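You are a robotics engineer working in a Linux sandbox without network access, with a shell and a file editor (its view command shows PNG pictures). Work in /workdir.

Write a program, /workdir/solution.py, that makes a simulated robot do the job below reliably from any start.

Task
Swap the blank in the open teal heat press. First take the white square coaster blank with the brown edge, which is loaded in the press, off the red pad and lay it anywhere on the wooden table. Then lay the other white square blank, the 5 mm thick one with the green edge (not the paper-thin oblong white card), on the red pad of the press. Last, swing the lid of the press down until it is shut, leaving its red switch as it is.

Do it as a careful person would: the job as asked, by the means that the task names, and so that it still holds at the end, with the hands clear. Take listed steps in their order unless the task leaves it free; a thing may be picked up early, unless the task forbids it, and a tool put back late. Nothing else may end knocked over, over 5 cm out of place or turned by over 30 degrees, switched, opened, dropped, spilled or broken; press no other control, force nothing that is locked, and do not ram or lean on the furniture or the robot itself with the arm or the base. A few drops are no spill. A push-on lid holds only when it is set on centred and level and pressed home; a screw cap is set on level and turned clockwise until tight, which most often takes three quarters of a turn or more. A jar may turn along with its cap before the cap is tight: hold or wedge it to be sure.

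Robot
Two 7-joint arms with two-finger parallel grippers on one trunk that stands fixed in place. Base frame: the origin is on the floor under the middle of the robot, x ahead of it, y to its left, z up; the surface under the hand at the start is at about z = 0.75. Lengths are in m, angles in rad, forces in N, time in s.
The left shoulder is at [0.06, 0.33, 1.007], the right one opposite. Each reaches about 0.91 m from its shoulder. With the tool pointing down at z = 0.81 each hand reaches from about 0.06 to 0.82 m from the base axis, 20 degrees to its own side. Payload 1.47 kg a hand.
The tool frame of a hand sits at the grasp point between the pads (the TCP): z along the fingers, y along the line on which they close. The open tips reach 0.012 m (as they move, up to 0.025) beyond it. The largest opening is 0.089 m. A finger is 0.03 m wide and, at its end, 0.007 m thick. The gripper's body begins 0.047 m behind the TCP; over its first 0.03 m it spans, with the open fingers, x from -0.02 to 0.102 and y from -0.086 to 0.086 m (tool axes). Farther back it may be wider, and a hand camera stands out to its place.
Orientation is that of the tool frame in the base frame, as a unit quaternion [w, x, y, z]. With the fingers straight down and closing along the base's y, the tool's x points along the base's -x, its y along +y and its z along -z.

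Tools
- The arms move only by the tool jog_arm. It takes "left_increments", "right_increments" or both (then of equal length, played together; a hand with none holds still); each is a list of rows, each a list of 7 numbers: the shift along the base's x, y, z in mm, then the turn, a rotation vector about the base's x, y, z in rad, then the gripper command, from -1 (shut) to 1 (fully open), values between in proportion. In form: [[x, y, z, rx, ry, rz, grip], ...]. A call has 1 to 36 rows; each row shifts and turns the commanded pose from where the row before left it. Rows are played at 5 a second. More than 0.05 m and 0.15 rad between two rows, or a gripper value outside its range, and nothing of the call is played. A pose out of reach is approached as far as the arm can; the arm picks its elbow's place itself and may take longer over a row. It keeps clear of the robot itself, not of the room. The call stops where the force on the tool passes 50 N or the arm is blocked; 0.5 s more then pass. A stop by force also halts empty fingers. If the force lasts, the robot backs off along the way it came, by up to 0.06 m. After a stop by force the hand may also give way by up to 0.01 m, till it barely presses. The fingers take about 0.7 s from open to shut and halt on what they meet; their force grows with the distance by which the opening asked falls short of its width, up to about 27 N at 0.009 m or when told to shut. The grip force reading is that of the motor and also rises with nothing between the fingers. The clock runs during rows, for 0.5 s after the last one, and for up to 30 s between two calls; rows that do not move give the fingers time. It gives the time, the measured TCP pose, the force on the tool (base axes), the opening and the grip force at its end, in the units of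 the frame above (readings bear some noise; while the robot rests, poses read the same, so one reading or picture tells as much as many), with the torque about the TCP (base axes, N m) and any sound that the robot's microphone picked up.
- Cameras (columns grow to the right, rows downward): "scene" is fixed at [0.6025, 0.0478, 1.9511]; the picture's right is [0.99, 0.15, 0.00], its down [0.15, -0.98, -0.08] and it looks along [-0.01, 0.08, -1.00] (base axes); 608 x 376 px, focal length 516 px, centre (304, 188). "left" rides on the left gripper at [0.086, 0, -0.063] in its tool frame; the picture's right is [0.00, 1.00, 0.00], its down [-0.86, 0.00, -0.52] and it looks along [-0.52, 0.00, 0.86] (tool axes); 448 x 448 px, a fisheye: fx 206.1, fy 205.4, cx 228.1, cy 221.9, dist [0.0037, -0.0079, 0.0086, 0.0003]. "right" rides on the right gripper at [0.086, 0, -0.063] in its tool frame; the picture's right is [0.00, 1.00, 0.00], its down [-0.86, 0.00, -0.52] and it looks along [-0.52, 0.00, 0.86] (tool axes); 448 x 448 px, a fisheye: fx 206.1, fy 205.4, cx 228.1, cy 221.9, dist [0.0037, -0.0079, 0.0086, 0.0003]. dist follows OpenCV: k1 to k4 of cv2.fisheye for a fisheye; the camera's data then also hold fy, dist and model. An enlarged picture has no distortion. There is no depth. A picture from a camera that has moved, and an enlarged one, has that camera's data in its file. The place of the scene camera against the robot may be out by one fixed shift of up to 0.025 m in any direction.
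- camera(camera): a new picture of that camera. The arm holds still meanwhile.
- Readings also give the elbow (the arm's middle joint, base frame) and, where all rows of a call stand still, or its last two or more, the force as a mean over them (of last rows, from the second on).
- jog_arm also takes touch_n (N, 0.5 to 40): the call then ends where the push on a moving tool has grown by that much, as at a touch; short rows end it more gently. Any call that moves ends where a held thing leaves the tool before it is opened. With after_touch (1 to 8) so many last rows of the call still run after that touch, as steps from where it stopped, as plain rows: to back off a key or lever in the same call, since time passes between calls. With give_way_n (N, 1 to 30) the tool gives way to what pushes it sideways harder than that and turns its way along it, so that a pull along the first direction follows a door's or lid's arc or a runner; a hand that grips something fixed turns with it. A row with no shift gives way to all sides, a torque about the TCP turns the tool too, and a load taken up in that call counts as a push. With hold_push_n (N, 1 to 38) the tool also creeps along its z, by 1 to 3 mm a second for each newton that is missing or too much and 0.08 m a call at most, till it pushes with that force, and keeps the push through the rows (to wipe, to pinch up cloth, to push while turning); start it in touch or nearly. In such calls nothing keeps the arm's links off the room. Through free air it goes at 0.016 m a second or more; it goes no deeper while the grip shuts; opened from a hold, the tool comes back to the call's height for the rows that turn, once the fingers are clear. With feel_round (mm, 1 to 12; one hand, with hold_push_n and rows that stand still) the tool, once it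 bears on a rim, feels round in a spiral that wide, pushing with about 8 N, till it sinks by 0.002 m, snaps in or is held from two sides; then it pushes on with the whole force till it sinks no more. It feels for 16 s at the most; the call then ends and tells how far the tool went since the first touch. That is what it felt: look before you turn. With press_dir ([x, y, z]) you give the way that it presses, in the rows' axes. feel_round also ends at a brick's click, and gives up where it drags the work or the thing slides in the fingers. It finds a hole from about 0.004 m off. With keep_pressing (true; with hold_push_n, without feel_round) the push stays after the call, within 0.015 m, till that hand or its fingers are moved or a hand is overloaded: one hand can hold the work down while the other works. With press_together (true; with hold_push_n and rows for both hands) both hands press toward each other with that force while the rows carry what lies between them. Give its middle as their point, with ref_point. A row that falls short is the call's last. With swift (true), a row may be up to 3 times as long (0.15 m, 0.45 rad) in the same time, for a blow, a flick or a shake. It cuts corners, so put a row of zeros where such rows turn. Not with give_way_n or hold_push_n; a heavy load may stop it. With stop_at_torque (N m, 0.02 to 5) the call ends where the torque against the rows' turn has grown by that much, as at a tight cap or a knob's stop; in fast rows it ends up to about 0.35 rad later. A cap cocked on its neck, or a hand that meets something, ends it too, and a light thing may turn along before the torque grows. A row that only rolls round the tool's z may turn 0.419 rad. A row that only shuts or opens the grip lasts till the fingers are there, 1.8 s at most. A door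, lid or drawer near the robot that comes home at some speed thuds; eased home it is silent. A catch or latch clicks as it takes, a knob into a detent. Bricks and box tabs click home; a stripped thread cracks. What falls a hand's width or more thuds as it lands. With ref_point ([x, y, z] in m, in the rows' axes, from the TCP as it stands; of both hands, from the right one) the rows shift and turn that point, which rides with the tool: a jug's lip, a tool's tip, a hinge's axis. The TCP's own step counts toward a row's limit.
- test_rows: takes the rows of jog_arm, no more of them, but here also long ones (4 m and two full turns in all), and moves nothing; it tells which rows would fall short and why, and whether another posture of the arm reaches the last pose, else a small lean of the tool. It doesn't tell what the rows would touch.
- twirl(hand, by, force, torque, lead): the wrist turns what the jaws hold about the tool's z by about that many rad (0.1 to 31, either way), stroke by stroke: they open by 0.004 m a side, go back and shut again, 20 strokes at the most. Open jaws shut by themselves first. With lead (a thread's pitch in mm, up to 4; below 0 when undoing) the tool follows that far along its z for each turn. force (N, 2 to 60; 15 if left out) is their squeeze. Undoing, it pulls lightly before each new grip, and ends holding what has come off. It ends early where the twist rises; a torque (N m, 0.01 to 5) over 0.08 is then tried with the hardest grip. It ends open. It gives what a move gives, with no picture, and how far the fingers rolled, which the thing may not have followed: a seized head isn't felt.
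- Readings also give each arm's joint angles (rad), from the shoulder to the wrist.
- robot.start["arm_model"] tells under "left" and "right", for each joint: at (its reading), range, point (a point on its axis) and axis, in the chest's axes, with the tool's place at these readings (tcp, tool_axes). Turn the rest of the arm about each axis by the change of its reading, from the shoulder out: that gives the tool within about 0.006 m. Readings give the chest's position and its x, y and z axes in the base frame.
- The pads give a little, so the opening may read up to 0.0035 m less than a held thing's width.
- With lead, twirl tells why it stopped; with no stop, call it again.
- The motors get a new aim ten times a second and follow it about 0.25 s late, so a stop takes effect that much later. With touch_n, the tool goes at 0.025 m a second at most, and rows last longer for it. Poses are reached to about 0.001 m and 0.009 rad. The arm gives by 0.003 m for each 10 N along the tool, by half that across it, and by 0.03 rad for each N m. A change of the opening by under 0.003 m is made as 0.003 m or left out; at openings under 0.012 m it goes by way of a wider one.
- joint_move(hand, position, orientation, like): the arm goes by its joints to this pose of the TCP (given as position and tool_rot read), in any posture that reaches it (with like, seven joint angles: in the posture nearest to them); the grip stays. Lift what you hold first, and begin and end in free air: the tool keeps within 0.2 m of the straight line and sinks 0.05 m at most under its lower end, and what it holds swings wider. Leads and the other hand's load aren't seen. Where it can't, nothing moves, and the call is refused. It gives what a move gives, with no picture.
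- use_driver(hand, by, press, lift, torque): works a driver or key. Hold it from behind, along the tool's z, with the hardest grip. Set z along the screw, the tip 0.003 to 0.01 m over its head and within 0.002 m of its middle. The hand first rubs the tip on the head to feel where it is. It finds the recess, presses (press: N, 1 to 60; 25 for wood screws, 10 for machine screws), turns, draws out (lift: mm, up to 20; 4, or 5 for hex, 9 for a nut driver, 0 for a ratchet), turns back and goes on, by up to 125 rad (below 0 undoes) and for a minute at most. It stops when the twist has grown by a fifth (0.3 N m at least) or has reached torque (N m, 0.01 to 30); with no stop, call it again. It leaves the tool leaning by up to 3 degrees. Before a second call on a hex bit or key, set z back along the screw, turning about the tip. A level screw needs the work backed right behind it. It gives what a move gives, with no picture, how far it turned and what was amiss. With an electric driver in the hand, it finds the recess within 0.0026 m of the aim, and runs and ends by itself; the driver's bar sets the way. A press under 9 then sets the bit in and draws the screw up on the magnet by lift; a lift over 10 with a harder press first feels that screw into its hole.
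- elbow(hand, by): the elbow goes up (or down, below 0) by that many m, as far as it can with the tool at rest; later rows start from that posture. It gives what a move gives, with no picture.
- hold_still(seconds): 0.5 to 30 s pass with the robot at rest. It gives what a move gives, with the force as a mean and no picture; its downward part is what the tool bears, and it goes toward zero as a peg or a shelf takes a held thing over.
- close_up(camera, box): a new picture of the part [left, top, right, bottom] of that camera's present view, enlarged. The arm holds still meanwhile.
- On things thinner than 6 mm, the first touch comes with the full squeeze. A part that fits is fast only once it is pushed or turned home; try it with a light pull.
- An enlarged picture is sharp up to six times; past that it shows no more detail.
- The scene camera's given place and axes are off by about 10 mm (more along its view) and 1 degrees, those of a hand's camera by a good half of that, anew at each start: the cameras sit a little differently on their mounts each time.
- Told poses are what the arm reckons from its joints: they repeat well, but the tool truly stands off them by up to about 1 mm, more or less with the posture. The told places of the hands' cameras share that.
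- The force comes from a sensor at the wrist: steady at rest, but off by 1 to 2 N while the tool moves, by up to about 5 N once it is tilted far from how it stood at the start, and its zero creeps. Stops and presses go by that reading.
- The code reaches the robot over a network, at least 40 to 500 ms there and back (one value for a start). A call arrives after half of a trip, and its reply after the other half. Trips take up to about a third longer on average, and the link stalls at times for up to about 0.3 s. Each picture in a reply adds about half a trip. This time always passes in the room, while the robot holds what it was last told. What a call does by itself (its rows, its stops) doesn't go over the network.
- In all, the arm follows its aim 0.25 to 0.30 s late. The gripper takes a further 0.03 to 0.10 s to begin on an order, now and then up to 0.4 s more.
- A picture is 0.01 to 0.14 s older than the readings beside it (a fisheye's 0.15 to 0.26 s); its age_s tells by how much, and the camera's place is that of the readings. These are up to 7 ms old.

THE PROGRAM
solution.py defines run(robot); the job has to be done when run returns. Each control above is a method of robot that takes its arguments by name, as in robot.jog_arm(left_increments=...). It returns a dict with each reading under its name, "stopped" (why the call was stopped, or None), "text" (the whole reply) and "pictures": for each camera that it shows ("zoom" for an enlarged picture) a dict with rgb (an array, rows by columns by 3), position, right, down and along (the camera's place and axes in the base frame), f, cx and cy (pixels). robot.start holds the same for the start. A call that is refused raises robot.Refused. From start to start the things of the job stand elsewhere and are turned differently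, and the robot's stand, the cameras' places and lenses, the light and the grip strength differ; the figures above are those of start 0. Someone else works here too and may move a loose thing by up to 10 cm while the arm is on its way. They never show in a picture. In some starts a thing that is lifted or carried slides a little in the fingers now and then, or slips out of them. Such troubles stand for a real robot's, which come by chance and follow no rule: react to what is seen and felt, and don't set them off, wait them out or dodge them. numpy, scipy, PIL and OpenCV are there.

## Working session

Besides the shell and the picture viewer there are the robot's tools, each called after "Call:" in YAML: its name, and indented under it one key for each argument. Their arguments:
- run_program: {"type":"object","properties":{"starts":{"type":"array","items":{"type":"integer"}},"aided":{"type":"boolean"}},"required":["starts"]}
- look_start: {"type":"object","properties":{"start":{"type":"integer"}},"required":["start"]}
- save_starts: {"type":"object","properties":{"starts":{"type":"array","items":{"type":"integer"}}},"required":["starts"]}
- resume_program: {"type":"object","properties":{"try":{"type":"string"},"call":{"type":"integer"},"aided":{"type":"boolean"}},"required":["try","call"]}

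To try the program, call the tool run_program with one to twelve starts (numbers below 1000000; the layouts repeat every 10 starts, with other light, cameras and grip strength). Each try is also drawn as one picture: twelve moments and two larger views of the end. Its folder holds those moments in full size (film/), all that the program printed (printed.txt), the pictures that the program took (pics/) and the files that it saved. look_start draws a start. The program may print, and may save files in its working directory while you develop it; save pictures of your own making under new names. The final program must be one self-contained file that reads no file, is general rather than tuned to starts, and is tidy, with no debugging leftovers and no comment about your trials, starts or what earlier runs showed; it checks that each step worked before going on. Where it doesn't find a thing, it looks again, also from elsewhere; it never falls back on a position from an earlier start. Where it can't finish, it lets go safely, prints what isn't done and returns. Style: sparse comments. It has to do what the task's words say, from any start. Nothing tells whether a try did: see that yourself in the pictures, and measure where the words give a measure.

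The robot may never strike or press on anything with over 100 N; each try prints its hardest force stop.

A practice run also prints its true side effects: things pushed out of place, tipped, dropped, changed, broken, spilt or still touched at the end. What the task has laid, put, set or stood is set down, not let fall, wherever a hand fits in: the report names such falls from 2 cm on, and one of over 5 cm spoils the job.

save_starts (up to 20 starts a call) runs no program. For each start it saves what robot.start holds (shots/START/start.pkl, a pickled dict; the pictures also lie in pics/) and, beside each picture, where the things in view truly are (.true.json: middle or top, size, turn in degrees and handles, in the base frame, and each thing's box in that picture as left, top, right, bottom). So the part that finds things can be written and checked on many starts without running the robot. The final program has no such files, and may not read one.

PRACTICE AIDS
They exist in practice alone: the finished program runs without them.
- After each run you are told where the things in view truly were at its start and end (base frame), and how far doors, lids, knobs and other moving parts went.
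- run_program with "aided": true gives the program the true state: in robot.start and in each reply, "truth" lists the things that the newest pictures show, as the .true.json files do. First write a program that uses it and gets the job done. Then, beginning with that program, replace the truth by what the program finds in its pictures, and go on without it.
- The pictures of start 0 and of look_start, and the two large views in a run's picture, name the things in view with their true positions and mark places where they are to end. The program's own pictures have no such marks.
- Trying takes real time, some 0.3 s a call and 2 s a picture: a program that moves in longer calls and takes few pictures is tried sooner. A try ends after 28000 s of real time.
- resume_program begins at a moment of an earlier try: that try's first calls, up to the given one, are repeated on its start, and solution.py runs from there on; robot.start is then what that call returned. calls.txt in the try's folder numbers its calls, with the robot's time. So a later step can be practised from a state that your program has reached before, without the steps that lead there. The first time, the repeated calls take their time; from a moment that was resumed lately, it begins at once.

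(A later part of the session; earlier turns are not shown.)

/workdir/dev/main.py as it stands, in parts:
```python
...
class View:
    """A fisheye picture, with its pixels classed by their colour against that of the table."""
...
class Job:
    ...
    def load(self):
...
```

Call:
run_program:
  starts: [20,21,22,23,24,25,26,27,28,29]
  aided: true

```text
start 20: the program ran to its end; ended at 204 s after 123 calls; force stops 0; side effects: none; picture: runs/011_start20/film.png
truly, at the start (base frame, m): brown edged coaster blank middle [0.736, 0.213, 0.802], turned -176.0 degrees; craft table top [0.636, 0.512, 0.75], turned -176.0 degrees; green edged coaster blank middle [0.329, -0.025, 0.752], turned 143.0 degrees; heat press pad top [0.736, 0.213, 0.799], turned -176.0 degrees; heat press lid middle [0.837, 0.221, 0.93], turned to 79.9 degrees (shut -1.0, open 80.0)
truly, at the end (base frame, m): brown edged coaster blank middle [0.546, -0.019, 0.752], turned 178.0 degrees; craft table top [0.636, 0.512, 0.75], turned -176.0 degrees; heat press pad top [0.735, 0.213, 0.799], turned -176.0 degrees; heat press lid middle [0.744, 0.214, 0.83], turned to -0.1 degrees (shut -1.0, open 80.0); heat press switch middle [0.633, 0.146, 0.798], slid to 0.0 (shut 0.0, open 0.016); heat press platen middle [0.735, 0.213, 0.809], turned to 0.1 degrees (shut -2.0, open 2.0); sponge middle [0.616, -0.277, 0.766]; brush water glass middle [0.752, -0.076, 0.8], turned -176.0 degrees; heat press middle [0.74, 0.214, 0.795], turned -176.0 degrees; flower transfer sheet middle [0.704, 0.035, 0.75], turned -72.0 degrees; art brush middle [0.746, -0.267, 0.755], turned -91.0 degrees; colored pencil middle [0.779, 0.46, 0.82], turned 180.0 degrees; colored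 pencil middle [0.779, 0.467, 0.82], turned -176.0 degrees; colored pencil middle [0.778, 0.474, 0.82], turned -171.0 degrees
truly, parts that move: heat press lid turns from -1 (shut) to 80 (open) degrees: 79.9 at the start, -0.1 to 80 on the way, -0.1 at the end; heat press switch slides from 0 (shut) to 16 (open) mm: 0 at the start, 0 to 0 on the way, 0 at the end; heat press platen turns from -2 (shut) to 2 (open) degrees: -0 at the start, -0.2 to 0.1 on the way, 0.1 at the end
carry slide carry lower The blanks are swapped and the lid is shut.

start 21: the program ran to its end; ended at 134 s after 87 calls; force stops 0; side effects: none; picture: runs/011_start21/film.png
truly, at the start (base frame, m): brown edged coaster blank middle [0.765, 0.144, 0.802], turned -179.0 degrees; craft table top [0.684, 0.448, 0.75], turned -179.0 degrees; green edged coaster blank middle [0.344, -0.154, 0.752], turned -128.0 degrees; heat press pad top [0.765, 0.144, 0.799], turned -179.0 degrees; heat press lid middle [0.866, 0.145, 0.93], turned to 79.9 degrees (shut -1.0, open 80.0)
truly, at the end (base frame, m): craft table top [0.684, 0.448, 0.75], turned -179.0 degrees; green edged coaster blank middle [0.344, -0.154, 0.752], turned -128.0 degrees; heat press pad top [0.765, 0.144, 0.799], turned -179.0 degrees; heat press lid middle [0.774, 0.144, 0.83], turned to -0.1 degrees (shut -1.0, open 80.0); heat press switch middle [0.659, 0.083, 0.798], slid to 0.0 (shut 0.0, open 0.016); heat press platen middle [0.765, 0.144, 0.809], turned to 0.1 degrees (shut -2.0, open 2.0); brush water glass middle [0.764, -0.146, 0.8], turned -179.0 degrees; flower transfer sheet middle [0.722, -0.032, 0.75], turned -75.0 degrees; sponge middle [0.616, -0.338, 0.766]; heat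 press middle [0.77, 0.144, 0.795], turned -179.0 degrees; glue stick middle [0.625, 0.522, 0.798], turned -179.0 degrees; colored pencil middle [0.823, 0.387, 0.82], turned 176.0 degrees; colored pencil middle [0.823, 0.395, 0.82], turned -179.0 degrees; colored pencil middle [0.823, 0.402, 0.82], turned -175.0 degrees; pen pot middle [0.806, 0.395, 0.799], turned -179.0 degrees
truly, parts that move: heat press lid turns from -1 (shut) to 80 (open) degrees: 79.9 at the start, -0.1 to 80 on the way, -0.1 at the end; heat press platen turns from -2 (shut) to 2 (open) degrees: -0 at the start, -0.1 to 0.1 on the way, 0.1 at the end; heat press switch slides from 0 (shut) to 16 (open) mm: 0 at the start, 0 to 0 on the way, 0 at the end; hole punch lever turns from 0 (shut) to 16 (open) degrees: -0 at the start, -0 to -0 on the way, -0 at the end
carry !still_there slide lower The blanks are swapped and the lid is shut.

start 22: the program ran to its end; ended at 310 s after 166 calls; force stops 0; side effects: none; picture: runs/011_start22/film.png
truly, at the start (base frame, m): brown edged coaster blank middle [0.742, 0.125, 0.802], turned 180.0 degrees; craft table top [0.668, 0.431, 0.75], turned 180.0 degrees; green edged coaster blank middle [0.513, -0.114, 0.752], turned -162.0 degrees; heat press pad top [0.742, 0.125, 0.799], turned 180.0 degrees; heat press lid middle [0.844, 0.124, 0.93], turned to 79.9 degrees (shut -1.0, open 80.0)
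truly, at the end (base frame, m): brown edged coaster blank middle [0.521, 0.308, 0.752], turned -164.0 degrees; craft table top [0.668, 0.431, 0.75], turned 180.0 degrees; heat press pad top [0.742, 0.125, 0.799], turned 180.0 degrees; heat press lid middle [0.751, 0.125, 0.83], turned to -0.1 degrees (shut -1.0, open 80.0); heat press switch middle [0.635, 0.066, 0.798], slid to 0.0 (shut 0.0, open 0.016); heat press platen middle [0.742, 0.125, 0.809], turned to 0.1 degrees (shut -2.0, open 2.0); brush water glass middle [0.735, -0.165, 0.8], turned 180.0 degrees; flower transfer sheet middle [0.696, -0.05, 0.75], turned -76.0 degrees; heat press middle [0.747, 0.125, 0.795], turned 180.0 degrees; sponge middle [0.583, -0.354, 0.766]; colored pencil middle [0.805, 0.367, 0.82], turned 175.0 degrees; glue stick middle [0.61, 0.506, 0.798], turned 180.0 degrees; colored pencil middle [0.806, 0.374, 0.82], turned 180.0 degrees; colored pencil middle [0.805, 0.382, 0.82], turned -176.0 degrees; pen pot middle [0.789, 0.375, 0.799], turned 180.0 degrees; flower transfer sheet middle [0.801, -0.056, 0.75], turned -103.0 degrees
truly, parts that move: heat press lid turns from -1 (shut) to 80 (open) degrees: 79.9 at the start, -0.1 to 80 on the way, -0.1 at the end; heat press switch slides from 0 (shut) to 16 (open) mm: 0 at the start, 0 to 0 on the way, 0 at the end; heat press platen turns from -2 (shut) to 2 (open) degrees: -0 at the start, -0.1 to 0.1 on the way, 0.1 at the end
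carry !still_there slide carry slide carry lower The blanks are swapped and the lid is shut.

start 23: the program ran to its end; ended at 316 s after 212 calls; force stops 0; side effects: none; picture: runs/011_start23/film.png
truly, at the start (base frame, m): brown edged coaster blank middle [0.782, 0.067, 0.802], turned 177.0 degrees; craft table top [0.719, 0.375, 0.75], turned 177.0 degrees; green edged coaster blank middle [0.616, -0.133, 0.752], turned 97.0 degrees; heat press pad top [0.782, 0.067, 0.799], turned 177.0 degrees; heat press lid middle [0.883, 0.063, 0.93], turned to 79.9 degrees (shut -1.0, open 80.0)
truly, at the end (base frame, m): brown edged coaster blank middle [0.565, 0.258, 0.752], turned -167.0 degrees; craft table top [0.719, 0.375, 0.75], turned 177.0 degrees; heat press pad top [0.782, 0.067, 0.799], turned 178.0 degrees; heat press lid middle [0.791, 0.067, 0.83], turned to -0.1 degrees (shut -1.0, open 80.0); heat press switch middle [0.673, 0.012, 0.798], slid to 0.0 (shut 0.0, open 0.016); flower transfer sheet middle [0.729, -0.106, 0.75], turned -79.0 degrees; brush water glass middle [0.764, -0.222, 0.8], turned 177.0 degrees; glue stick middle [0.664, 0.453, 0.798], turned 177.0 degrees; heat press platen middle [0.782, 0.067, 0.809], turned to 0.1 degrees (shut -2.0, open 2.0); heat press middle [0.787, 0.067, 0.795], turned 178.0 degrees; colored pencil middle [0.854, 0.307, 0.82], turned 173.0 degrees; colored pencil middle [0.855, 0.314, 0.82], turned 177.0 degrees; sponge middle [0.606, -0.405, 0.766]; colored pencil middle [0.854, 0.322, 0.82], turned -178.0 degrees; pen pot middle [0.838, 0.315, 0.799], turned 177.0 degrees
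truly, parts that move: heat press lid turns from -1 (shut) to 80 (open) degrees: 79.9 at the start, -0.1 to 80 on the way, -0.1 at the end; heat press platen turns from -2 (shut) to 2 (open) degrees: -0 at the start, -0.2 to 0.1 on the way, 0.1 at the end; heat press switch slides from 0 (shut) to 16 (open) mm: 0 at the start, 0 to 0 on the way, 0 at the end
carry !still_there !inspect slide carry slide carry lower The blanks are swapped and the lid is shut.

start 24: the program ran to its end; ended at 145 s after 83 calls; force stops 0; side effects: none; picture: runs/011_start24/film.png
truly, at the start (base frame, m): brown edged coaster blank middle [0.794, 0.145, 0.802], turned -176.0 degrees; craft table top [0.695, 0.444, 0.75], turned -176.0 degrees; green edged coaster blank middle [0.403, -0.19, 0.752], turned -10.0 degrees; heat press pad top [0.794, 0.145, 0.799], turned -176.0 degrees; heat press lid middle [0.895, 0.153, 0.93], turned to 79.9 degrees (shut -1.0, open 80.0)
truly, at the end (base frame, m): brown edged coaster blank middle [0.556, 0.305, 0.752], turned -166.0 degrees; craft table top [0.695, 0.444, 0.75], turned -176.0 degrees; green edged coaster blank middle [0.419, -0.098, 0.752], turned -9.0 degrees; heat press pad top [0.794, 0.145, 0.799], turned -176.0 degrees; heat press lid middle [0.895, 0.153, 0.93], turned to 79.8 degrees (shut -1.0, open 80.0); heat press switch middle [0.692, 0.078, 0.798], slid to 0.0 (shut 0.0, open 0.016); heat press platen middle [0.873, 0.151, 0.935], turned to -0.1 degrees (shut -2.0, open 2.0); brush water glass middle [0.81, -0.144, 0.8], turned -176.0 degrees; flower transfer sheet middle [0.762, -0.033, 0.75], turned -72.0 degrees; sponge middle [0.674, -0.345, 0.766]; heat press middle [0.799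, 0.146, 0.795], turned -176.0 degrees; glue stick middle [0.632, 0.514, 0.798], turned -176.0 degrees; colored pencil middle [0.838, 0.392, 0.82], turned 180.0 degrees
truly, parts that move: heat press lid turns from -1 (shut) to 80 (open) degrees: 79.9 at the start, 79.8 to 79.9 on the way, 79.8 at the end; heat press switch slides from 0 (shut) to 16 (open) mm: 0 at the start, 0 to 0 on the way, 0 at the end; heat press platen turns from -2 (shut) to 2 (open) degrees: -0 at the start, -0.1 to -0 on the way, -0.1 at the end
carry slide !still_there slide !can !can !can !can Not done: lay the green blank on the pad, shut the lid (no hand can slide the blank from where it lies).

start 25: the program ran to its end; ended at 212 s after 123 calls; force stops 0; side effects: none; picture: runs/011_start25/film.png
truly, at the start (base frame, m): brown edged coaster blank middle [0.766, 0.064, 0.802], turned 174.0 degrees; craft table top [0.722, 0.375, 0.75], turned 174.0 degrees; green edged coaster blank middle [0.453, 0.006, 0.752], turned -76.0 degrees; heat press pad top [0.766, 0.064, 0.799], turned 174.0 degrees; heat press lid middle [0.867, 0.053, 0.93], turned to 79.9 degrees (shut -1.0, open 80.0)
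truly, at the end (base frame, m): brown edged coaster blank middle [0.562, 0.27, 0.752], turned -167.0 degrees; craft table top [0.722, 0.375, 0.75], turned 174.0 degrees; heat press pad top [0.766, 0.064, 0.799], turned 174.0 degrees; heat press lid middle [0.775, 0.063, 0.83], turned to -0.1 degrees (shut -1.0, open 80.0); heat press switch middle [0.653, 0.015, 0.798], slid to 0.0 (shut 0.0, open 0.016); brush water glass middle [0.73, -0.224, 0.8], turned 174.0 degrees; flower transfer sheet middle [0.703, -0.106, 0.75], turned -82.0 degrees; heat press platen middle [0.766, 0.064, 0.809], turned to 0.1 degrees (shut -2.0, open 2.0); glue stick middle [0.673, 0.456, 0.798], turned 174.0 degrees; heat press middle [0.771, 0.063, 0.795], turned 174.0 degrees; sponge middle [0.561, -0.397, 0.766]; colored pencil middle [0.853, 0.298, 0.82], turned 169.0 degrees; colored pencil middle [0.854, 0.305, 0.82], turned 174.0 degrees; flower transfer sheet middle [0.807, -0.122, 0.75], turned -109.0 degrees; colored pencil middle [0.855, 0.313, 0.82], turned 178.0 degrees; pen pot middle [0.838, 0.307, 0.799], turned 174.0 degrees
truly, parts that move: heat press lid turns from -1 (shut) to 80 (open) degrees: 79.9 at the start, -0.1 to 80 on the way, -0.1 at the end; heat press platen turns from -2 (shut) to 2 (open) degrees: -0 at the start, -0.1 to 0.1 on the way, 0.1 at the end; heat press switch slides from 0 (shut) to 16 (open) mm: 0 at the start, 0 to 0 on the way, 0 at the end
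carry slide carry lower The blanks are swapped and the lid is shut.

start 26: the program ran to its end; ended at 228 s after 123 calls; force stops 0; side effects: none; picture: runs/011_start26/film.png
truly, at the start (base frame, m): brown edged coaster blank middle [0.784, 0.139, 0.802], turned -179.0 degrees; craft table top [0.702, 0.442, 0.75], turned -179.0 degrees; green edged coaster blank middle [0.547, 0.079, 0.752], turned -63.0 degrees; heat press pad top [0.784, 0.139, 0.799], turned -179.0 degrees; heat press lid middle [0.885, 0.14, 0.93], turned to 79.9 degrees (shut -1.0, open 80.0)
truly, at the end (base frame, m): brown edged coaster blank middle [0.557, 0.318, 0.752], turned -165.0 degrees; craft table top [0.702, 0.442, 0.75], turned -179.0 degrees; heat press pad top [0.783, 0.139, 0.799], turned -179.0 degrees; heat press lid middle [0.792, 0.139, 0.83], turned to -0.1 degrees (shut -1.0, open 80.0); heat press switch middle [0.677, 0.077, 0.798], slid to 0.0 (shut 0.0, open 0.016); heat press platen middle [0.783, 0.139, 0.809], turned to 0.1 degrees (shut -2.0, open 2.0); brush water glass middle [0.783, -0.151, 0.8], turned -179.0 degrees; flower transfer sheet middle [0.741, -0.037, 0.75], turned -75.0 degrees; sponge middle [0.636, -0.344, 0.766]; heat press middle [0.788, 0.139, 0.795], turned -179.0 degrees; glue stick middle [0.643, 0.516, 0.798], turned -179.0 degrees; colored pencil middle [0.841, 0.382, 0.82], turned 176.0 degrees; colored pencil middle [0.841, 0.39, 0.82], turned -179.0 degrees
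truly, parts that move: heat press lid turns from -1 (shut) to 80 (open) degrees: 79.9 at the start, -0.1 to 80 on the way, -0.1 at the end; heat press switch slides from 0 (shut) to 16 (open) mm: 0 at the start, 0 to 0 on the way, 0 at the end; heat press platen turns from -2 (shut) to 2 (open) degrees: -0 at the start, -0.2 to 0.1 on the way, 0.1 at the end
carry slide carry lower The blanks are swapped and the lid is shut.

start 27: the program ran to its end; ended at 179 s after 123 calls; force stops 0; side effects: none; picture: runs/011_start27/film.png
truly, at the start (base frame, m): brown edged coaster blank middle [0.73, 0.153, 0.802], turned -177.0 degrees; craft table top [0.639, 0.454, 0.75], turned -177.0 degrees; green edged coaster blank middle [0.377, 0.195, 0.752], turned -125.0 degrees; heat press pad top [0.73, 0.153, 0.799], turned -177.0 degrees; heat press lid middle [0.831, 0.157, 0.93], turned to 79.9 degrees (shut -1.0, open 80.0)
truly, at the end (base frame, m): brown edged coaster blank middle [0.533, -0.036, 0.752], turned 179.0 degrees; craft table top [0.639, 0.454, 0.75], turned -177.0 degrees; heat press pad top [0.73, 0.153, 0.799], turned -177.0 degrees; heat press lid middle [0.739, 0.153, 0.83], turned to -0.1 degrees (shut -1.0, open 80.0); heat press switch middle [0.626, 0.088, 0.798], slid to 0.0 (shut 0.0, open 0.016); heat press platen middle [0.73, 0.153, 0.809], turned to 0.1 degrees (shut -2.0, open 2.0); brush water glass middle [0.738, -0.137, 0.8], turned -177.0 degrees; heat press middle [0.735, 0.153, 0.795], turned -177.0 degrees; flower transfer sheet middle [0.693, -0.024, 0.75], turned -73.0 degrees; sponge middle [0.597, -0.334, 0.766]; colored pencil middle [0.78, 0.398, 0.82], turned 178.0 degrees; colored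 pencil middle [0.78, 0.405, 0.82], turned -177.0 degrees; colored pencil middle [0.779, 0.412, 0.82], turned -173.0 degrees; pen pot middle [0.763, 0.404, 0.799], turned -177.0 degrees; glue stick middle [0.578, 0.526, 0.798], turned -177.0 degrees; flower transfer sheet middle [0.798, -0.024, 0.75], turned -100.0 degrees
truly, parts that move: heat press lid turns from -1 (shut) to 80 (open) degrees: 79.9 at the start, -0.1 to 79.9 on the way, -0.1 at the end; heat press switch slides from 0 (shut) to 16 (open) mm: 0 at the start, 0 to 0 on the way, 0 at the end; heat press platen turns from -2 (shut) to 2 (open) degrees: -0 at the start, -0.1 to 0.1 on the way, 0.1 at the end
carry slide carry lower The blanks are swapped and the lid is shut.

start 28: the program ran to its end; ended at 272 s after 148 calls; force stops 0; side effects: none; picture: runs/011_start28/film.png
truly, at the start (base frame, m): brown edged coaster blank middle [0.787, 0.175, 0.802], turned -174.0 degrees; craft table top [0.676, 0.469, 0.75], turned -174.0 degrees; green edged coaster blank middle [0.491, -0.059, 0.752], turned 18.0 degrees; heat press pad top [0.787, 0.175, 0.799], turned -174.0 degrees; heat press lid middle [0.888, 0.186, 0.93], turned to 79.9 degrees (shut -1.0, open 80.0)
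truly, at the end (base frame, m): brown edged coaster blank middle [0.543, 0.327, 0.752], turned -165.0 degrees; craft table top [0.676, 0.469, 0.75], turned -174.0 degrees; heat press pad top [0.787, 0.174, 0.799], turned -174.0 degrees; heat press lid middle [0.796, 0.175, 0.83], turned to -0.1 degrees (shut -1.0, open 80.0); heat press switch middle [0.687, 0.103, 0.798], slid to 0.0 (shut 0.0, open 0.016); heat press platen middle [0.787, 0.174, 0.809], turned to 0.1 degrees (shut -2.0, open 2.0); sponge middle [0.687, -0.32, 0.766]; heat press middle [0.792, 0.175, 0.795], turned -174.0 degrees; brush water glass middle [0.814, -0.114, 0.8], turned -174.0 degrees; flower transfer sheet middle [0.762, -0.004, 0.75], turned -70.0 degrees; glue stick middle [0.61, 0.537, 0.798], turned -174.0 degrees; colored pencil middle [0.82, 0.422, 0.82], turned -178.0 degrees
truly, parts that move: heat press lid turns from -1 (shut) to 80 (open) degrees: 79.9 at the start, -0.1 to 80 on the way, -0.1 at the end; heat press platen turns from -2 (shut) to 2 (open) degrees: -0 at the start, -0.1 to 0.1 on the way, 0.1 at the end; heat press switch slides from 0 (shut) to 16 (open) mm: 0 at the start, 0 to 0 on the way, 0 at the end
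carry slide carry slide lower The blanks are swapped and the lid is shut.

start 29: the program ran to its end; ended at 210 s after 142 calls; force stops 0; side effects: none; picture: runs/011_start29/film.png
truly, at the start (base frame, m): brown edged coaster blank middle [0.734, -0.063, 0.802], turned 174.0 degrees; craft table top [0.69, 0.248, 0.75], turned 174.0 degrees; green edged coaster blank middle [0.457, -0.1, 0.752], turned -53.0 degrees; heat press pad top [0.734, -0.063, 0.799], turned 174.0 degrees; heat press lid middle [0.835, -0.074, 0.93], turned to 79.9 degrees (shut -1.0, open 80.0)
truly, at the end (base frame, m): brown edged coaster blank middle [0.527, 0.138, 0.752], turned -175.0 degrees; craft table top [0.69, 0.248, 0.75], turned 174.0 degrees; heat press pad top [0.734, -0.063, 0.799], turned 174.0 degrees; heat press lid middle [0.743, -0.064, 0.83], turned to -0.1 degrees (shut -1.0, open 80.0); glue stick middle [0.641, 0.329, 0.798], turned 174.0 degrees; heat press platen middle [0.734, -0.063, 0.809], turned to 0.1 degrees (shut -2.0, open 2.0); heat press middle [0.739, -0.064, 0.795], turned 174.0 degrees; flower transfer sheet middle [0.671, -0.232, 0.75], turned -82.0 degrees; colored pencil middle [0.821, 0.171, 0.82], turned 169.0 degrees; colored pencil middle [0.823, 0.186, 0.82], turned 178.0 degrees; colored pencil middle [0.822, 0.179, 0.82], turned 174.0 degrees; pen pot middle [0.806, 0.18, 0.799], turned 174.0 degrees; brush water glass middle [0.698, -0.351, 0.8], turned 174.0 degrees; blank card middle [0.634, 0.45, 0.75], turned -108.0 degrees; flower transfer sheet middle [0.775, -0.249, 0.75], turned -109.0 degrees; rubber stamp middle [0.753, 0.438, 0.789], turned -124.0 degrees
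truly, parts that move: heat press lid turns from -1 (shut) to 80 (open) degrees: 79.9 at the start, -0.1 to 80 on the way, -0.1 at the end; heat press switch slides from 0 (shut) to 16 (open) mm: 0 at the start, 0 to 0 on the way, 0 at the end; heat press platen turns from -2 (shut) to 2 (open) degrees: -0 at the start, -0.1 to 0.1 on the way, 0.1 at the end; hole punch lever turns from 0 (shut) to 16 (open) degrees: -0 at the start, -0 to -0 on the way, -0 at the end
carry slide !still_there slide carry lower The blanks are swapped and the lid is shut.
```

```bash
cd /workdir && grep -v '^   t=' runs/011_start21/log.txt | cut -c1-260; echo ======; grep -v '^   t=' runs/011_start24/log.txt | cut -c1-260
```

```text
>> survey
   look 0 brown [0.765, 0.144, 0.802] -179.0 0; green [0.344, -0.154, 0.752] -128.0 0; heat  [0.765, 0.144, 0.799] -179.0 ;
<< survey None (0.7657,0.1417,0.7995|0.2) (0.7645,0.1411,0.7995|1.0) (0.8128,0.3982,0.7500|3.5) 2
>> inspect (0.7657,0.1417,0.7995|0.2)
   look 1 brown [0.765, 0.144, 0.802] -179.0 0; green [0.344, -0.154, 0.752] -128.0 0; heat  [0.765, 0.144, 0.799] -179.0 ;
<< blank_near (0.7651,0.1431,0.7995|0.5)
<< inspect (0.7651,0.1431,0.7995|0.5) (0.7654,0.1427,0.7995|0.5)
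<< free_spots [(0.5621,-0.0392,0.7500|-2.0) (0.5622,-0.0592,0.7500|-3.0) (0.5421,-0.0394,0.7500|-2.1) (0.5624,-0.0792,0.7500|-4.0)]
>> carry (0.7651,0.1431,0.7995|0.5) [[(0.5604,0.1408,0.8175|0.5) (0.5604,0.1408,0.7680|0.5) (0.5621,-0.0392,0.7680|-2.0) (0.56
<< can True
   look 2 brown [0.793, 0.132, 0.802] -179.0 0; green [0.344, -0.154, 0.752] -128.0 0; heat  [0.765, 0.144, 0.799] -179.0 ;
<< still_there False
<< carry None
>> survey
   look 3 brown [0.793, 0.132, 0.802] -179.0 0; green [0.344, -0.154, 0.752] -128.0 0; heat  [0.765, 0.144, 0.799] -179.0 ;
   look 4 brown [0.793, 0.132, 0.802] -179.0 0; green [0.344, -0.154, 0.752] -128.0 0; heat  [0.765, 0.144, 0.799] -179.0 ;
<< survey None (0.7669,0.1390,0.7995|1.0) (0.3432,-0.1539,0.7500|-38.6) (0.7924,0.1267,0.7995|-0.3) 4
>> inspect (0.7669,0.1390,0.7995|1.0)
   look 5 brown [0.793, 0.132, 0.802] -179.0 0; green [0.344, -0.154, 0.752] -128.0 0; heat  [0.765, 0.144, 0.799] -179.0 ;
<< blank_near (0.7929,0.1315,0.7995|0.8)
<< inspect (0.7929,0.1315,0.7995|0.8) (0.7659,0.1432,0.7995|0.6)
>> slide (0.7929,0.1315,0.7995|0.8) (0.7659,0.1432,0.7995|0.6)
<< can True
   look 6 brown [0.793, 0.132, 0.802] -179.0 0; green [0.344, -0.154, 0.752] -128.0 0; heat  [0.765, 0.144, 0.799] -179.0 ;
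<< blank_near (0.7936,0.1293,0.7995|0.3)
   look 7 brown [0.793, 0.132, 0.802] -179.0 0; green [0.344, -0.154, 0.752] -128.0 0; heat  [0.765, 0.144, 0.799] -179.0 ;
<< still_there True
<< touch -0.0000
<< slide None
>> survey
   look 8 brown [0.769, 0.146, 0.802] -179.0 0; green [0.344, -0.154, 0.752] -128.0 0; heat  [0.765, 0.144, 0.799] -179.0 ;
<< survey None (0.7656,0.1415,0.7995|0.3) (0.3428,-0.1533,0.7500|-38.4) (0.7695,0.1432,0.7995|1.0) 2
>> inspect (0.7656,0.1415,0.7995|0.3)
   look 9 brown [0.769, 0.146, 0.802] -179.0 0; green [0.344, -0.154, 0.752] -128.0 0; heat  [0.765, 0.144, 0.799] -179.0 ;
<< blank_near (0.7696,0.1453,0.7995|1.0)
<< inspect (0.7696,0.1453,0.7995|1.0) (0.7654,0.1431,0.7995|0.5)
>> lower_lid left
<< grip 0.0176
<< grip 0.0291
<< grip 0.0423
<< lower_lid True
   look 10 brown [0.769, 0.146, 0.802] -179.0 0; green [0.344, -0.154, 0.752] -128.0 0; heat  [0.765, 0.144, 0.799] -179.0 ;
======
>> survey
   look 0 brown [0.794, 0.145, 0.802] -176.0 0; green [0.403, -0.19, 0.752] -10.0 0; heat  [0.794, 0.145, 0.799] -176.0 ;
<< survey None (0.7961,0.1430,0.7995|4.6) (0.7941,0.1425,0.7995|4.1) (0.4043,-0.1970,0.7500|-11.4) 2
>> inspect (0.7961,0.1430,0.7995|4.6)
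   look 1 brown [0.794, 0.145, 0.802] -176.0 0; green [0.403, -0.19, 0.752] -10.0 0; heat  [0.794, 0.145, 0.799] -176.0 ;
<< blank_near (0.7949,0.1424,0.7995|4.0)
<< inspect (0.7949,0.1424,0.7995|4.0) (0.7941,0.1406,0.7995|3.9)
<< free_spots [(0.5573,0.3048,0.7500|14.3) (0.5773,0.3061,0.7500|14.0) (0.5274,0.3027,0.7500|14.9) (0.4889,0.2800,0.7500|14.9)]
>> carry (0.7949,0.1424,0.7995|4.0) [[(0.5896,0.1266,0.8175|3.9) (0.5896,0.1266,0.7680|3.9) (0.5573,0.3048,0.7680|14.3) (0.557
<< can True
   look 2 brown [0.794, 0.145, 0.802] -176.0 0; green [0.403, -0.19, 0.752] -10.0 0; heat  [0.794, 0.145, 0.799] -176.0 ;
<< still_there True
<< touch 0.0013
<< touch 0.0000
<< holding True
   look 3 brown [0.795, 0.143, 0.802] -176.0 0; green [0.403, -0.19, 0.752] -10.0 0; heat  [0.794, 0.145, 0.799] -176.0 ;
<< still_there True
<< holding True
<< holding True
<< holding True
<< holding True
<< holding True
<< carry None
>> survey
   look 4 brown [0.556, 0.305, 0.752] -166.0 0; green [0.403, -0.19, 0.752] -10.0 0; heat  [0.794, 0.145, 0.799] -176.0 ;
<< survey None (0.7961,0.1426,0.7995|4.4) (0.5581,0.2990,0.7500|14.0) (0.4036,-0.1985,0.7500|-11.0) 2
>> slide (0.4036,-0.1985,0.7500|-11.0) (0.5918,0.1268,0.7500|4.4)
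<< can True
   look 5 brown [0.556, 0.305, 0.752] -166.0 0; green [0.403, -0.19, 0.752] -10.0 0; heat  [0.794, 0.145, 0.799] -176.0 ;
<< blank_near (0.4033,-0.1932,0.7500|-9.9)
   look 6 brown [0.556, 0.305, 0.752] -166.0 0; green [0.419, -0.098, 0.752] -9.0 0; heat  [0.794, 0.145, 0.799] -176.0 ;
<< still_there False
<< slide None
>> survey
   look 7 brown [0.556, 0.305, 0.752] -166.0 0; green [0.419, -0.098, 0.752] -9.0 0; heat  [0.794, 0.145, 0.799] -176.0 ;
<< survey None (0.7958,0.1426,0.7995|4.4) (0.5575,0.2988,0.7500|13.9) (0.8285,0.4009,0.7500|3.2) 2
>> slide (0.8285,0.4009,0.7500|3.2) (0.5914,0.1269,0.7500|4.4)
<< can False
<< can False
<< can False
<< can False
```

```bash
cd /workdir && grep -v '^   t=' runs/011_start22/log.txt | cut -c1-220 | head -50; echo ======; grep -v '^   t=' runs/011_start23/log.txt | cut -c1-220 | head -60
```

```text
>> survey
   look 0 brown [0.742, 0.125, 0.802] 180.0 0; green [0.513, -0.114, 0.752] -162.0 0; heat  [0.742, 0.125, 0.799] 180.0 ;
<< survey None (0.7422,0.1257,0.7995|-0.7) (0.7406,0.1261,0.7995|-0.8) (0.5121,-0.1172,0.7500|17.9) 2
>> inspect (0.7422,0.1257,0.7995|-0.7)
   look 1 brown [0.742, 0.125, 0.802] 180.0 0; green [0.513, -0.114, 0.752] -162.0 0; heat  [0.742, 0.125, 0.799] 180.0 ;
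<< blank_near (0.7402,0.1257,0.7995|-1.1)
<< inspect (0.7402,0.1257,0.7995|-1.1) (0.7408,0.1243,0.7995|-0.9)
<< free_spots [(0.5186,0.3078,0.7500|15.3) (0.4886,0.3083,0.7500|16.1) (0.4483,0.2889,0.7500|16.4) (0.5386,0.3075,0.7500|14.9)]
>> carry (0.7402,0.1257,0.7995|-1.1) [[(0.5358,0.1275,0.8175|-0.9) (0.5358,0.1275,0.7680|-0.9) (0.5186,0.3078,0.7680|15.3) (0.5
<< can True
   look 2 brown [0.709, 0.152, 0.802] 179.0 0; green [0.513, -0.114, 0.752] -162.0 0; heat  [0.742, 0.125, 0.799] 180.0 ;
<< still_there False
<< carry None
>> survey
   look 3 brown [0.709, 0.152, 0.802] 179.0 0; green [0.513, -0.114, 0.752] -162.0 0; heat  [0.742, 0.125, 0.799] 180.0 ;
<< survey None (0.7419,0.1266,0.7995|-1.5) (0.7063,0.1532,0.7995|-2.2) (0.5121,-0.1178,0.7500|17.8) 2
>> inspect (0.7419,0.1266,0.7995|-1.5)
   look 4 brown [0.709, 0.152, 0.802] 179.0 0; green [0.513, -0.114, 0.752] -162.0 0; heat  [0.742, 0.125, 0.799] 180.0 ;
<< blank_near (0.7067,0.1530,0.7995|-1.2)
<< inspect (0.7067,0.1530,0.7995|-1.2) (0.7406,0.1240,0.7995|-0.9)
>> slide (0.7067,0.1530,0.7995|-1.2) (0.7406,0.1240,0.7995|-0.9)
<< can True
   look 5 brown [0.709, 0.152, 0.802] 179.0 0; green [0.513, -0.114, 0.752] -162.0 0; heat  [0.742, 0.125, 0.799] 180.0 ;
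<< blank_near (0.7068,0.1531,0.7995|-1.4)
   look 6 brown [0.709, 0.152, 0.802] 179.0 0; green [0.513, -0.114, 0.752] -162.0 0; heat  [0.742, 0.125, 0.799] 180.0 ;
<< still_there True
<< touch -0.0015
<< slide None
>> survey
   look 7 brown [0.74, 0.124, 0.802] -180.0 0; green [0.513, -0.114, 0.752] -162.0 0; heat  [0.742, 0.125, 0.799] 180.0 ;
<< survey None (0.7455,0.1258,0.7995|-0.1) (0.7396,0.1250,0.7995|0.8) (0.5122,-0.1174,0.7500|17.8) 2
>> inspect (0.7455,0.1258,0.7995|-0.1)
   look 8 brown [0.74, 0.124, 0.802] -180.0 0; green [0.513, -0.114, 0.752] -162.0 0; heat  [0.742, 0.125, 0.799] 180.0 ;
<< blank_near (0.7380,0.1245,0.7995|-0.3)
<< inspect (0.7380,0.1245,0.7995|-0.3) (0.7409,0.1242,0.7995|-1.0)
<< free_spots [(0.5189,0.3080,0.7500|15.3) (0.4889,0.3085,0.7500|16.1) (0.4486,0.2892,0.7500|16.4) (0.5389,0.3076,0.7500|14.9)]
>> carry (0.7380,0.1245,0.7995|-0.3) [[(0.5359,0.1277,0.8175|-1.0) (0.5359,0.1277,0.7680|-1.0) (0.5189,0.3080,0.7680|15.3) (0.5
<< can True
   look 9 brown [0.74, 0.124, 0.802] -180.0 0; green [0.513, -0.114, 0.752] -162.0 0; heat  [0.742, 0.125, 0.799] 180.0 ;
<< still_there True
<< touch -0.0000
<< touch 0.0012
<< holding True
   look 10 brown [0.741, 0.125, 0.802] -180.0 0; green [0.513, -0.114, 0.752] -162.0 0; heat  [0.742, 0.125, 0.799] 180.0 ;
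<< still_there True
<< holding True
<< holding True
<< holding True
<< holding True
<< holding True
======
>> survey
   look 0 brown [0.782, 0.067, 0.802] 177.0 0; green [0.616, -0.133, 0.752] 97.0 0; heat  [0.782, 0.067, 0.799] 177.0 ;
   look 1 brown [0.782, 0.067, 0.802] 177.0 0; green [0.616, -0.133, 0.752] 97.0 0; heat  [0.782, 0.067, 0.799] 177.0 ;
<< survey None (0.7795,0.0614,0.7995|-2.6) (0.7782,0.0619,0.7995|-2.8) (0.6145,-0.1321,0.7500|6.6) 4
>> inspect (0.7795,0.0614,0.7995|-2.6)
   look 2 brown [0.782, 0.067, 0.802] 177.0 0; green [0.616, -0.133, 0.752] 97.0 0; heat  [0.782, 0.067, 0.799] 177.0 ;
<< blank_near (0.7824,0.0667,0.7995|-2.8)
<< inspect (0.7824,0.0667,0.7995|-2.8) (0.7826,0.0681,0.7995|-2.6)
<< free_spots [(0.5661,0.2582,0.7500|12.3) (0.5362,0.2596,0.7500|12.9) (0.5670,0.2782,0.7500|13.1) (0.5861,0.2573,0.7500|11.9)]
>> carry (0.7824,0.0667,0.7995|-2.8) [[(0.5779,0.0775,0.8175|-2.6) (0.5779,0.0775,0.7680|-2.6) (0.5661,0.2582,0.7680|12.3) (0.5
<< can True
   look 3 brown [0.752, 0.065, 0.802] 178.0 0; green [0.616, -0.133, 0.752] 97.0 0; heat  [0.782, 0.067, 0.799] 177.0 ;
<< still_there False
<< carry None
>> survey
   look 4 brown [0.752, 0.065, 0.802] 178.0 0; green [0.616, -0.133, 0.752] 97.0 0; heat  [0.782, 0.067, 0.799] 177.0 ;
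<< survey None (0.7779,0.0675,0.7995|-2.5) (0.7483,0.0656,0.7995|-2.5) (0.6145,-0.1251,0.7500|6.3) 2
>> inspect (0.7779,0.0675,0.7995|-2.5)
   look 5 brown [0.752, 0.065, 0.802] 178.0 0; green [0.616, -0.133, 0.752] 97.0 0; heat  [0.782, 0.067, 0.799] 177.0 ;
<< blank_near None
<< inspect None (0.7808,0.0681,0.7995|-2.8)
>> survey
   look 6 brown [0.752, 0.065, 0.802] 178.0 0; green [0.616, -0.133, 0.752] 97.0 0; heat  [0.782, 0.067, 0.799] 177.0 ;
   look 7 brown [0.752, 0.065, 0.802] 178.0 0; green [0.616, -0.133, 0.752] 97.0 0; heat  [0.782, 0.067, 0.799] 177.0 ;
<< survey None (0.7781,0.0614,0.7995|-2.7) (0.7484,0.0604,0.7995|-2.2) (0.6144,-0.1323,0.7500|6.1) 4
>> inspect (0.7781,0.0614,0.7995|-2.7)
   look 8 brown [0.752, 0.065, 0.802] 178.0 0; green [0.616, -0.133, 0.752] 97.0 0; heat  [0.782, 0.067, 0.799] 177.0 ;
<< blank_near (0.7526,0.0656,0.7995|-2.2)
<< inspect (0.7526,0.0656,0.7995|-2.2) (0.7807,0.0682,0.7995|-2.7)
>> slide (0.7526,0.0656,0.7995|-2.2) (0.7807,0.0682,0.7995|-2.7)
<< can True
   look 9 brown [0.752, 0.065, 0.802] 178.0 0; green [0.616, -0.133, 0.752] 97.0 0; heat  [0.782, 0.067, 0.799] 177.0 ;
<< blank_near (0.7532,0.0608,0.7995|-2.5)
   look 10 brown [0.752, 0.065, 0.802] 178.0 0; green [0.616, -0.133, 0.752] 97.0 0; heat  [0.782, 0.067, 0.799] 177.0 ;
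<< still_there True
<< touch -0.0000
<< slide None
>> survey
   look 11 brown [0.778, 0.073, 0.802] 178.0 0; green [0.616, -0.133, 0.752] 97.0 0; heat  [0.782, 0.067, 0.799] 177.0 ;
   look 12 brown [0.778, 0.073, 0.802] 178.0 0; green [0.616, -0.133, 0.752] 97.0 0; heat  [0.782, 0.067, 0.799] 177.0 ;
<< survey None (0.7798,0.0618,0.7995|-3.1) (0.7749,0.0677,0.7995|-1.9) (0.6144,-0.1319,0.7500|6.3) 4
>> inspect (0.7798,0.0618,0.7995|-3.1)
   look 13 brown [0.778, 0.073, 0.802] 178.0 0; green [0.616, -0.133, 0.752] 97.0 0; heat  [0.782, 0.067, 0.799] 177.0 ;
<< blank_near (0.7789,0.0718,0.7995|-2.6)
<< inspect (0.7789,0.0718,0.7995|-2.6) (0.7826,0.0675,0.7995|-2.8)
<< free_spots [(0.5666,0.2582,0.7500|12.3) (0.5367,0.2597,0.7500|12.9) (0.5676,0.2782,0.7500|13.1) (0.5866,0.2573,0.7500|11.8)]
>> carry (0.7789,0.0718,0.7995|-2.6) [[(0.5779,0.0775,0.8175|-2.8) (0.5779,0.0775,0.7680|-2.8) (0.5666,0.2582,0.7680|12.3) (0.5
<< can True
   look 14 brown [0.778, 0.073, 0.802] 178.0 0; green [0.616, -0.133, 0.752] 97.0 0; heat  [0.782, 0.067, 0.799] 177.0 ;
<< still_there True
<< touch 0.0010
<< touch 0.0010
<< holding True
   look 15 brown [0.779, 0.073, 0.802] 178.0 0; green [0.616, -0.133, 0.752] 97.0 0; heat  [0.782, 0.067, 0.799] 177.0 ;
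<< still_there True
<< holding True
<< holding True
<< holding True
<< holding True
<< holding True
```

```bash
cd /workdir && cat > dev/show.py <<'EOF'
import sys,pickle,cv2,numpy as np
sys.path.insert(0,'dev')
import main as M
# show.py out files...  : pictures + classes
rows=[]
for f in sys.argv[2:]:
    d=pickle.load(open(f,'rb'))
    ims=[]
    for h,p,m,w,T in d:
        v=M.View(p,(0,0,0) if m is None else m,w)
        c=np.zeros_like(p['rgb']); c[v.wood]=(140,100,50); c[v.white]=(255,255,255); c[v.red]=(255,0,0); c[v.teal]=(0,150,150); c[~v.clear]//=3
        ims+= [p['rgb'],c]
    while len(ims)<4: ims.append(np.zeros_like(ims[0]))
    rows.append(np.hstack(ims))
cv2.imwrite(sys.argv[1],np.vstack(rows)[:,:,::-1])
EOF
python3 dev/show.py /tmp/a.png runs/011_start21/v00.pkl runs/011_start24/v07.pkl
```

```text
(no output)
```

View /tmp/a.png

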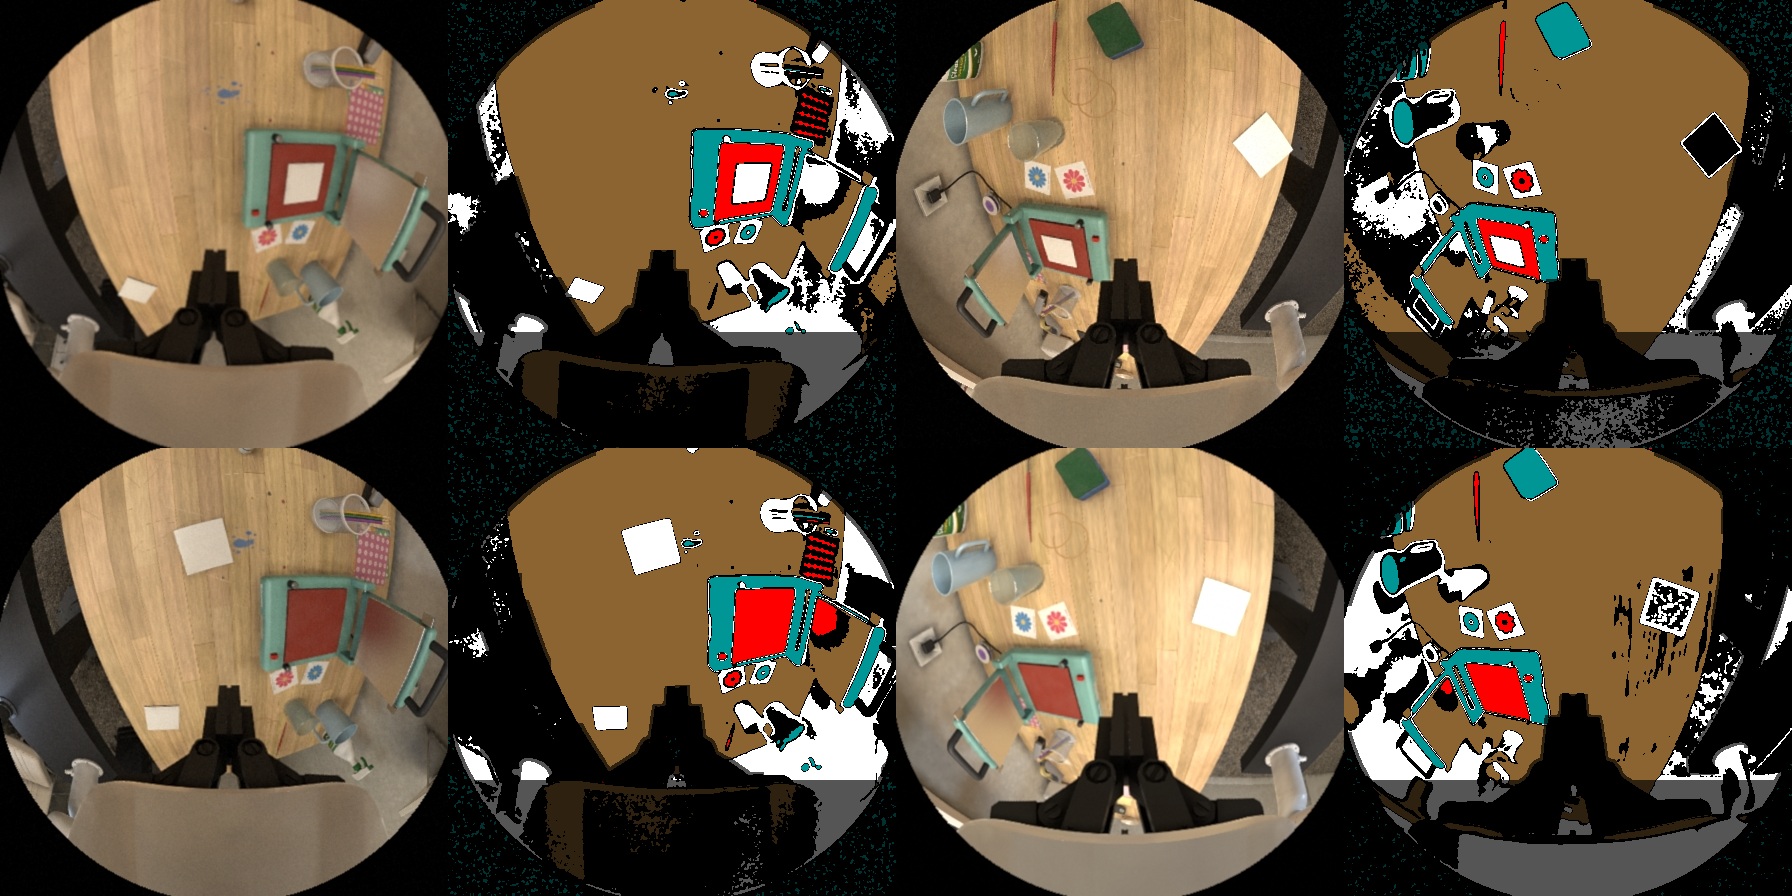

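```bash
cd /workdir && cat > /tmp/z.py <<'EOF'
import sys,pickle,cv2,numpy as np
rows=[]
for f in sys.argv[2:]:
    d=pickle.load(open(f,'rb'))
    ims=[cv2.resize(p['rgb'][150:360,110:350],None,fx=2,fy=2,interpolation=cv2.INTER_CUBIC) for h,p,m,w,T in d]
    rows.append(np.hstack(ims))
cv2.imwrite(sys.argv[1],np.vstack([np.hstack(rows[i:i+2]) for i in range(0,len(rows),2)])[:,:,::-1])
EOF
grep -n 'look' runs/011_start25/log.txt | cut -c1-130; python3 /tmp/z.py /tmp/a.png runs/011_start25/v01.pkl runs/011_start25/v02.pkl runs/011_start25/v08.pkl runs/011_start25/v09.pkl
```

```text
4:   look 0 brown [0.766, 0.064, 0.802] 174.0 0; green [0.453, 0.006, 0.752] -76.0 0; heat  [0.766, 0.064, 0.799] 174.0 ;
8:   look 1 brown [0.766, 0.064, 0.802] 174.0 0; green [0.453, 0.006, 0.752] -76.0 0; heat  [0.766, 0.064, 0.799] 174.0 ;
16:   look 2 brown [0.766, 0.064, 0.802] 174.0 0; green [0.453, 0.006, 0.752] -76.0 0; heat  [0.766, 0.064, 0.799] 174.0 ;
25:   look 3 brown [0.768, 0.066, 0.802] 174.0 0; green [0.453, 0.006, 0.752] -76.0 0; heat  [0.766, 0.064, 0.799] 174.0 ;
44:   look 4 brown [0.562, 0.27, 0.752] -167.0 0; green [0.453, 0.006, 0.752] -76.0 0; heat  [0.766, 0.064, 0.799] 174.0 ;
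51:   look 5 brown [0.562, 0.27, 0.752] -167.0 0; green [0.453, 0.006, 0.752] -76.0 0; heat  [0.766, 0.064, 0.799] 174.0 ;
55:   look 6 brown [0.562, 0.27, 0.752] -167.0 0; green [0.453, 0.006, 0.752] -76.0 0; heat  [0.766, 0.064, 0.799] 174.0 ;
64:   look 7 brown [0.562, 0.27, 0.752] -167.0 0; green [0.562, 0.086, 0.752] -96.0 0; heat  [0.766, 0.064, 0.799] 174.0 ;
68:   look 8 brown [0.562, 0.27, 0.752] -167.0 0; green [0.562, 0.086, 0.752] -96.0 0; heat  [0.766, 0.064, 0.799] 174.0 ;
75:   look 9 brown [0.562, 0.27, 0.752] -167.0 0; green [0.562, 0.086, 0.752] -96.0 0; heat  [0.766, 0.064, 0.799] 174.0 ;
84:   look 10 brown [0.562, 0.27, 0.752] -167.0 0; green [0.563, 0.089, 0.752] -95.0 0; heat  [0.766, 0.064, 0.799] 174.0 ;
103:   look 11 brown [0.562, 0.27, 0.752] -167.0 0; green [0.766, 0.064, 0.802] -97.0 0; heat  [0.766, 0.064, 0.799] 174.0 ;
107:   look 12 brown [0.562, 0.27, 0.752] -167.0 0; green [0.766, 0.064, 0.802] -97.0 0; heat  [0.766, 0.064, 0.799] 174.0 ;
133:   look 13 brown [0.562, 0.27, 0.752] -167.0 0; green [0.766, 0.064, 0.802] -97.0 0; heat  [0.766, 0.064, 0.799] 174.0 ;
```

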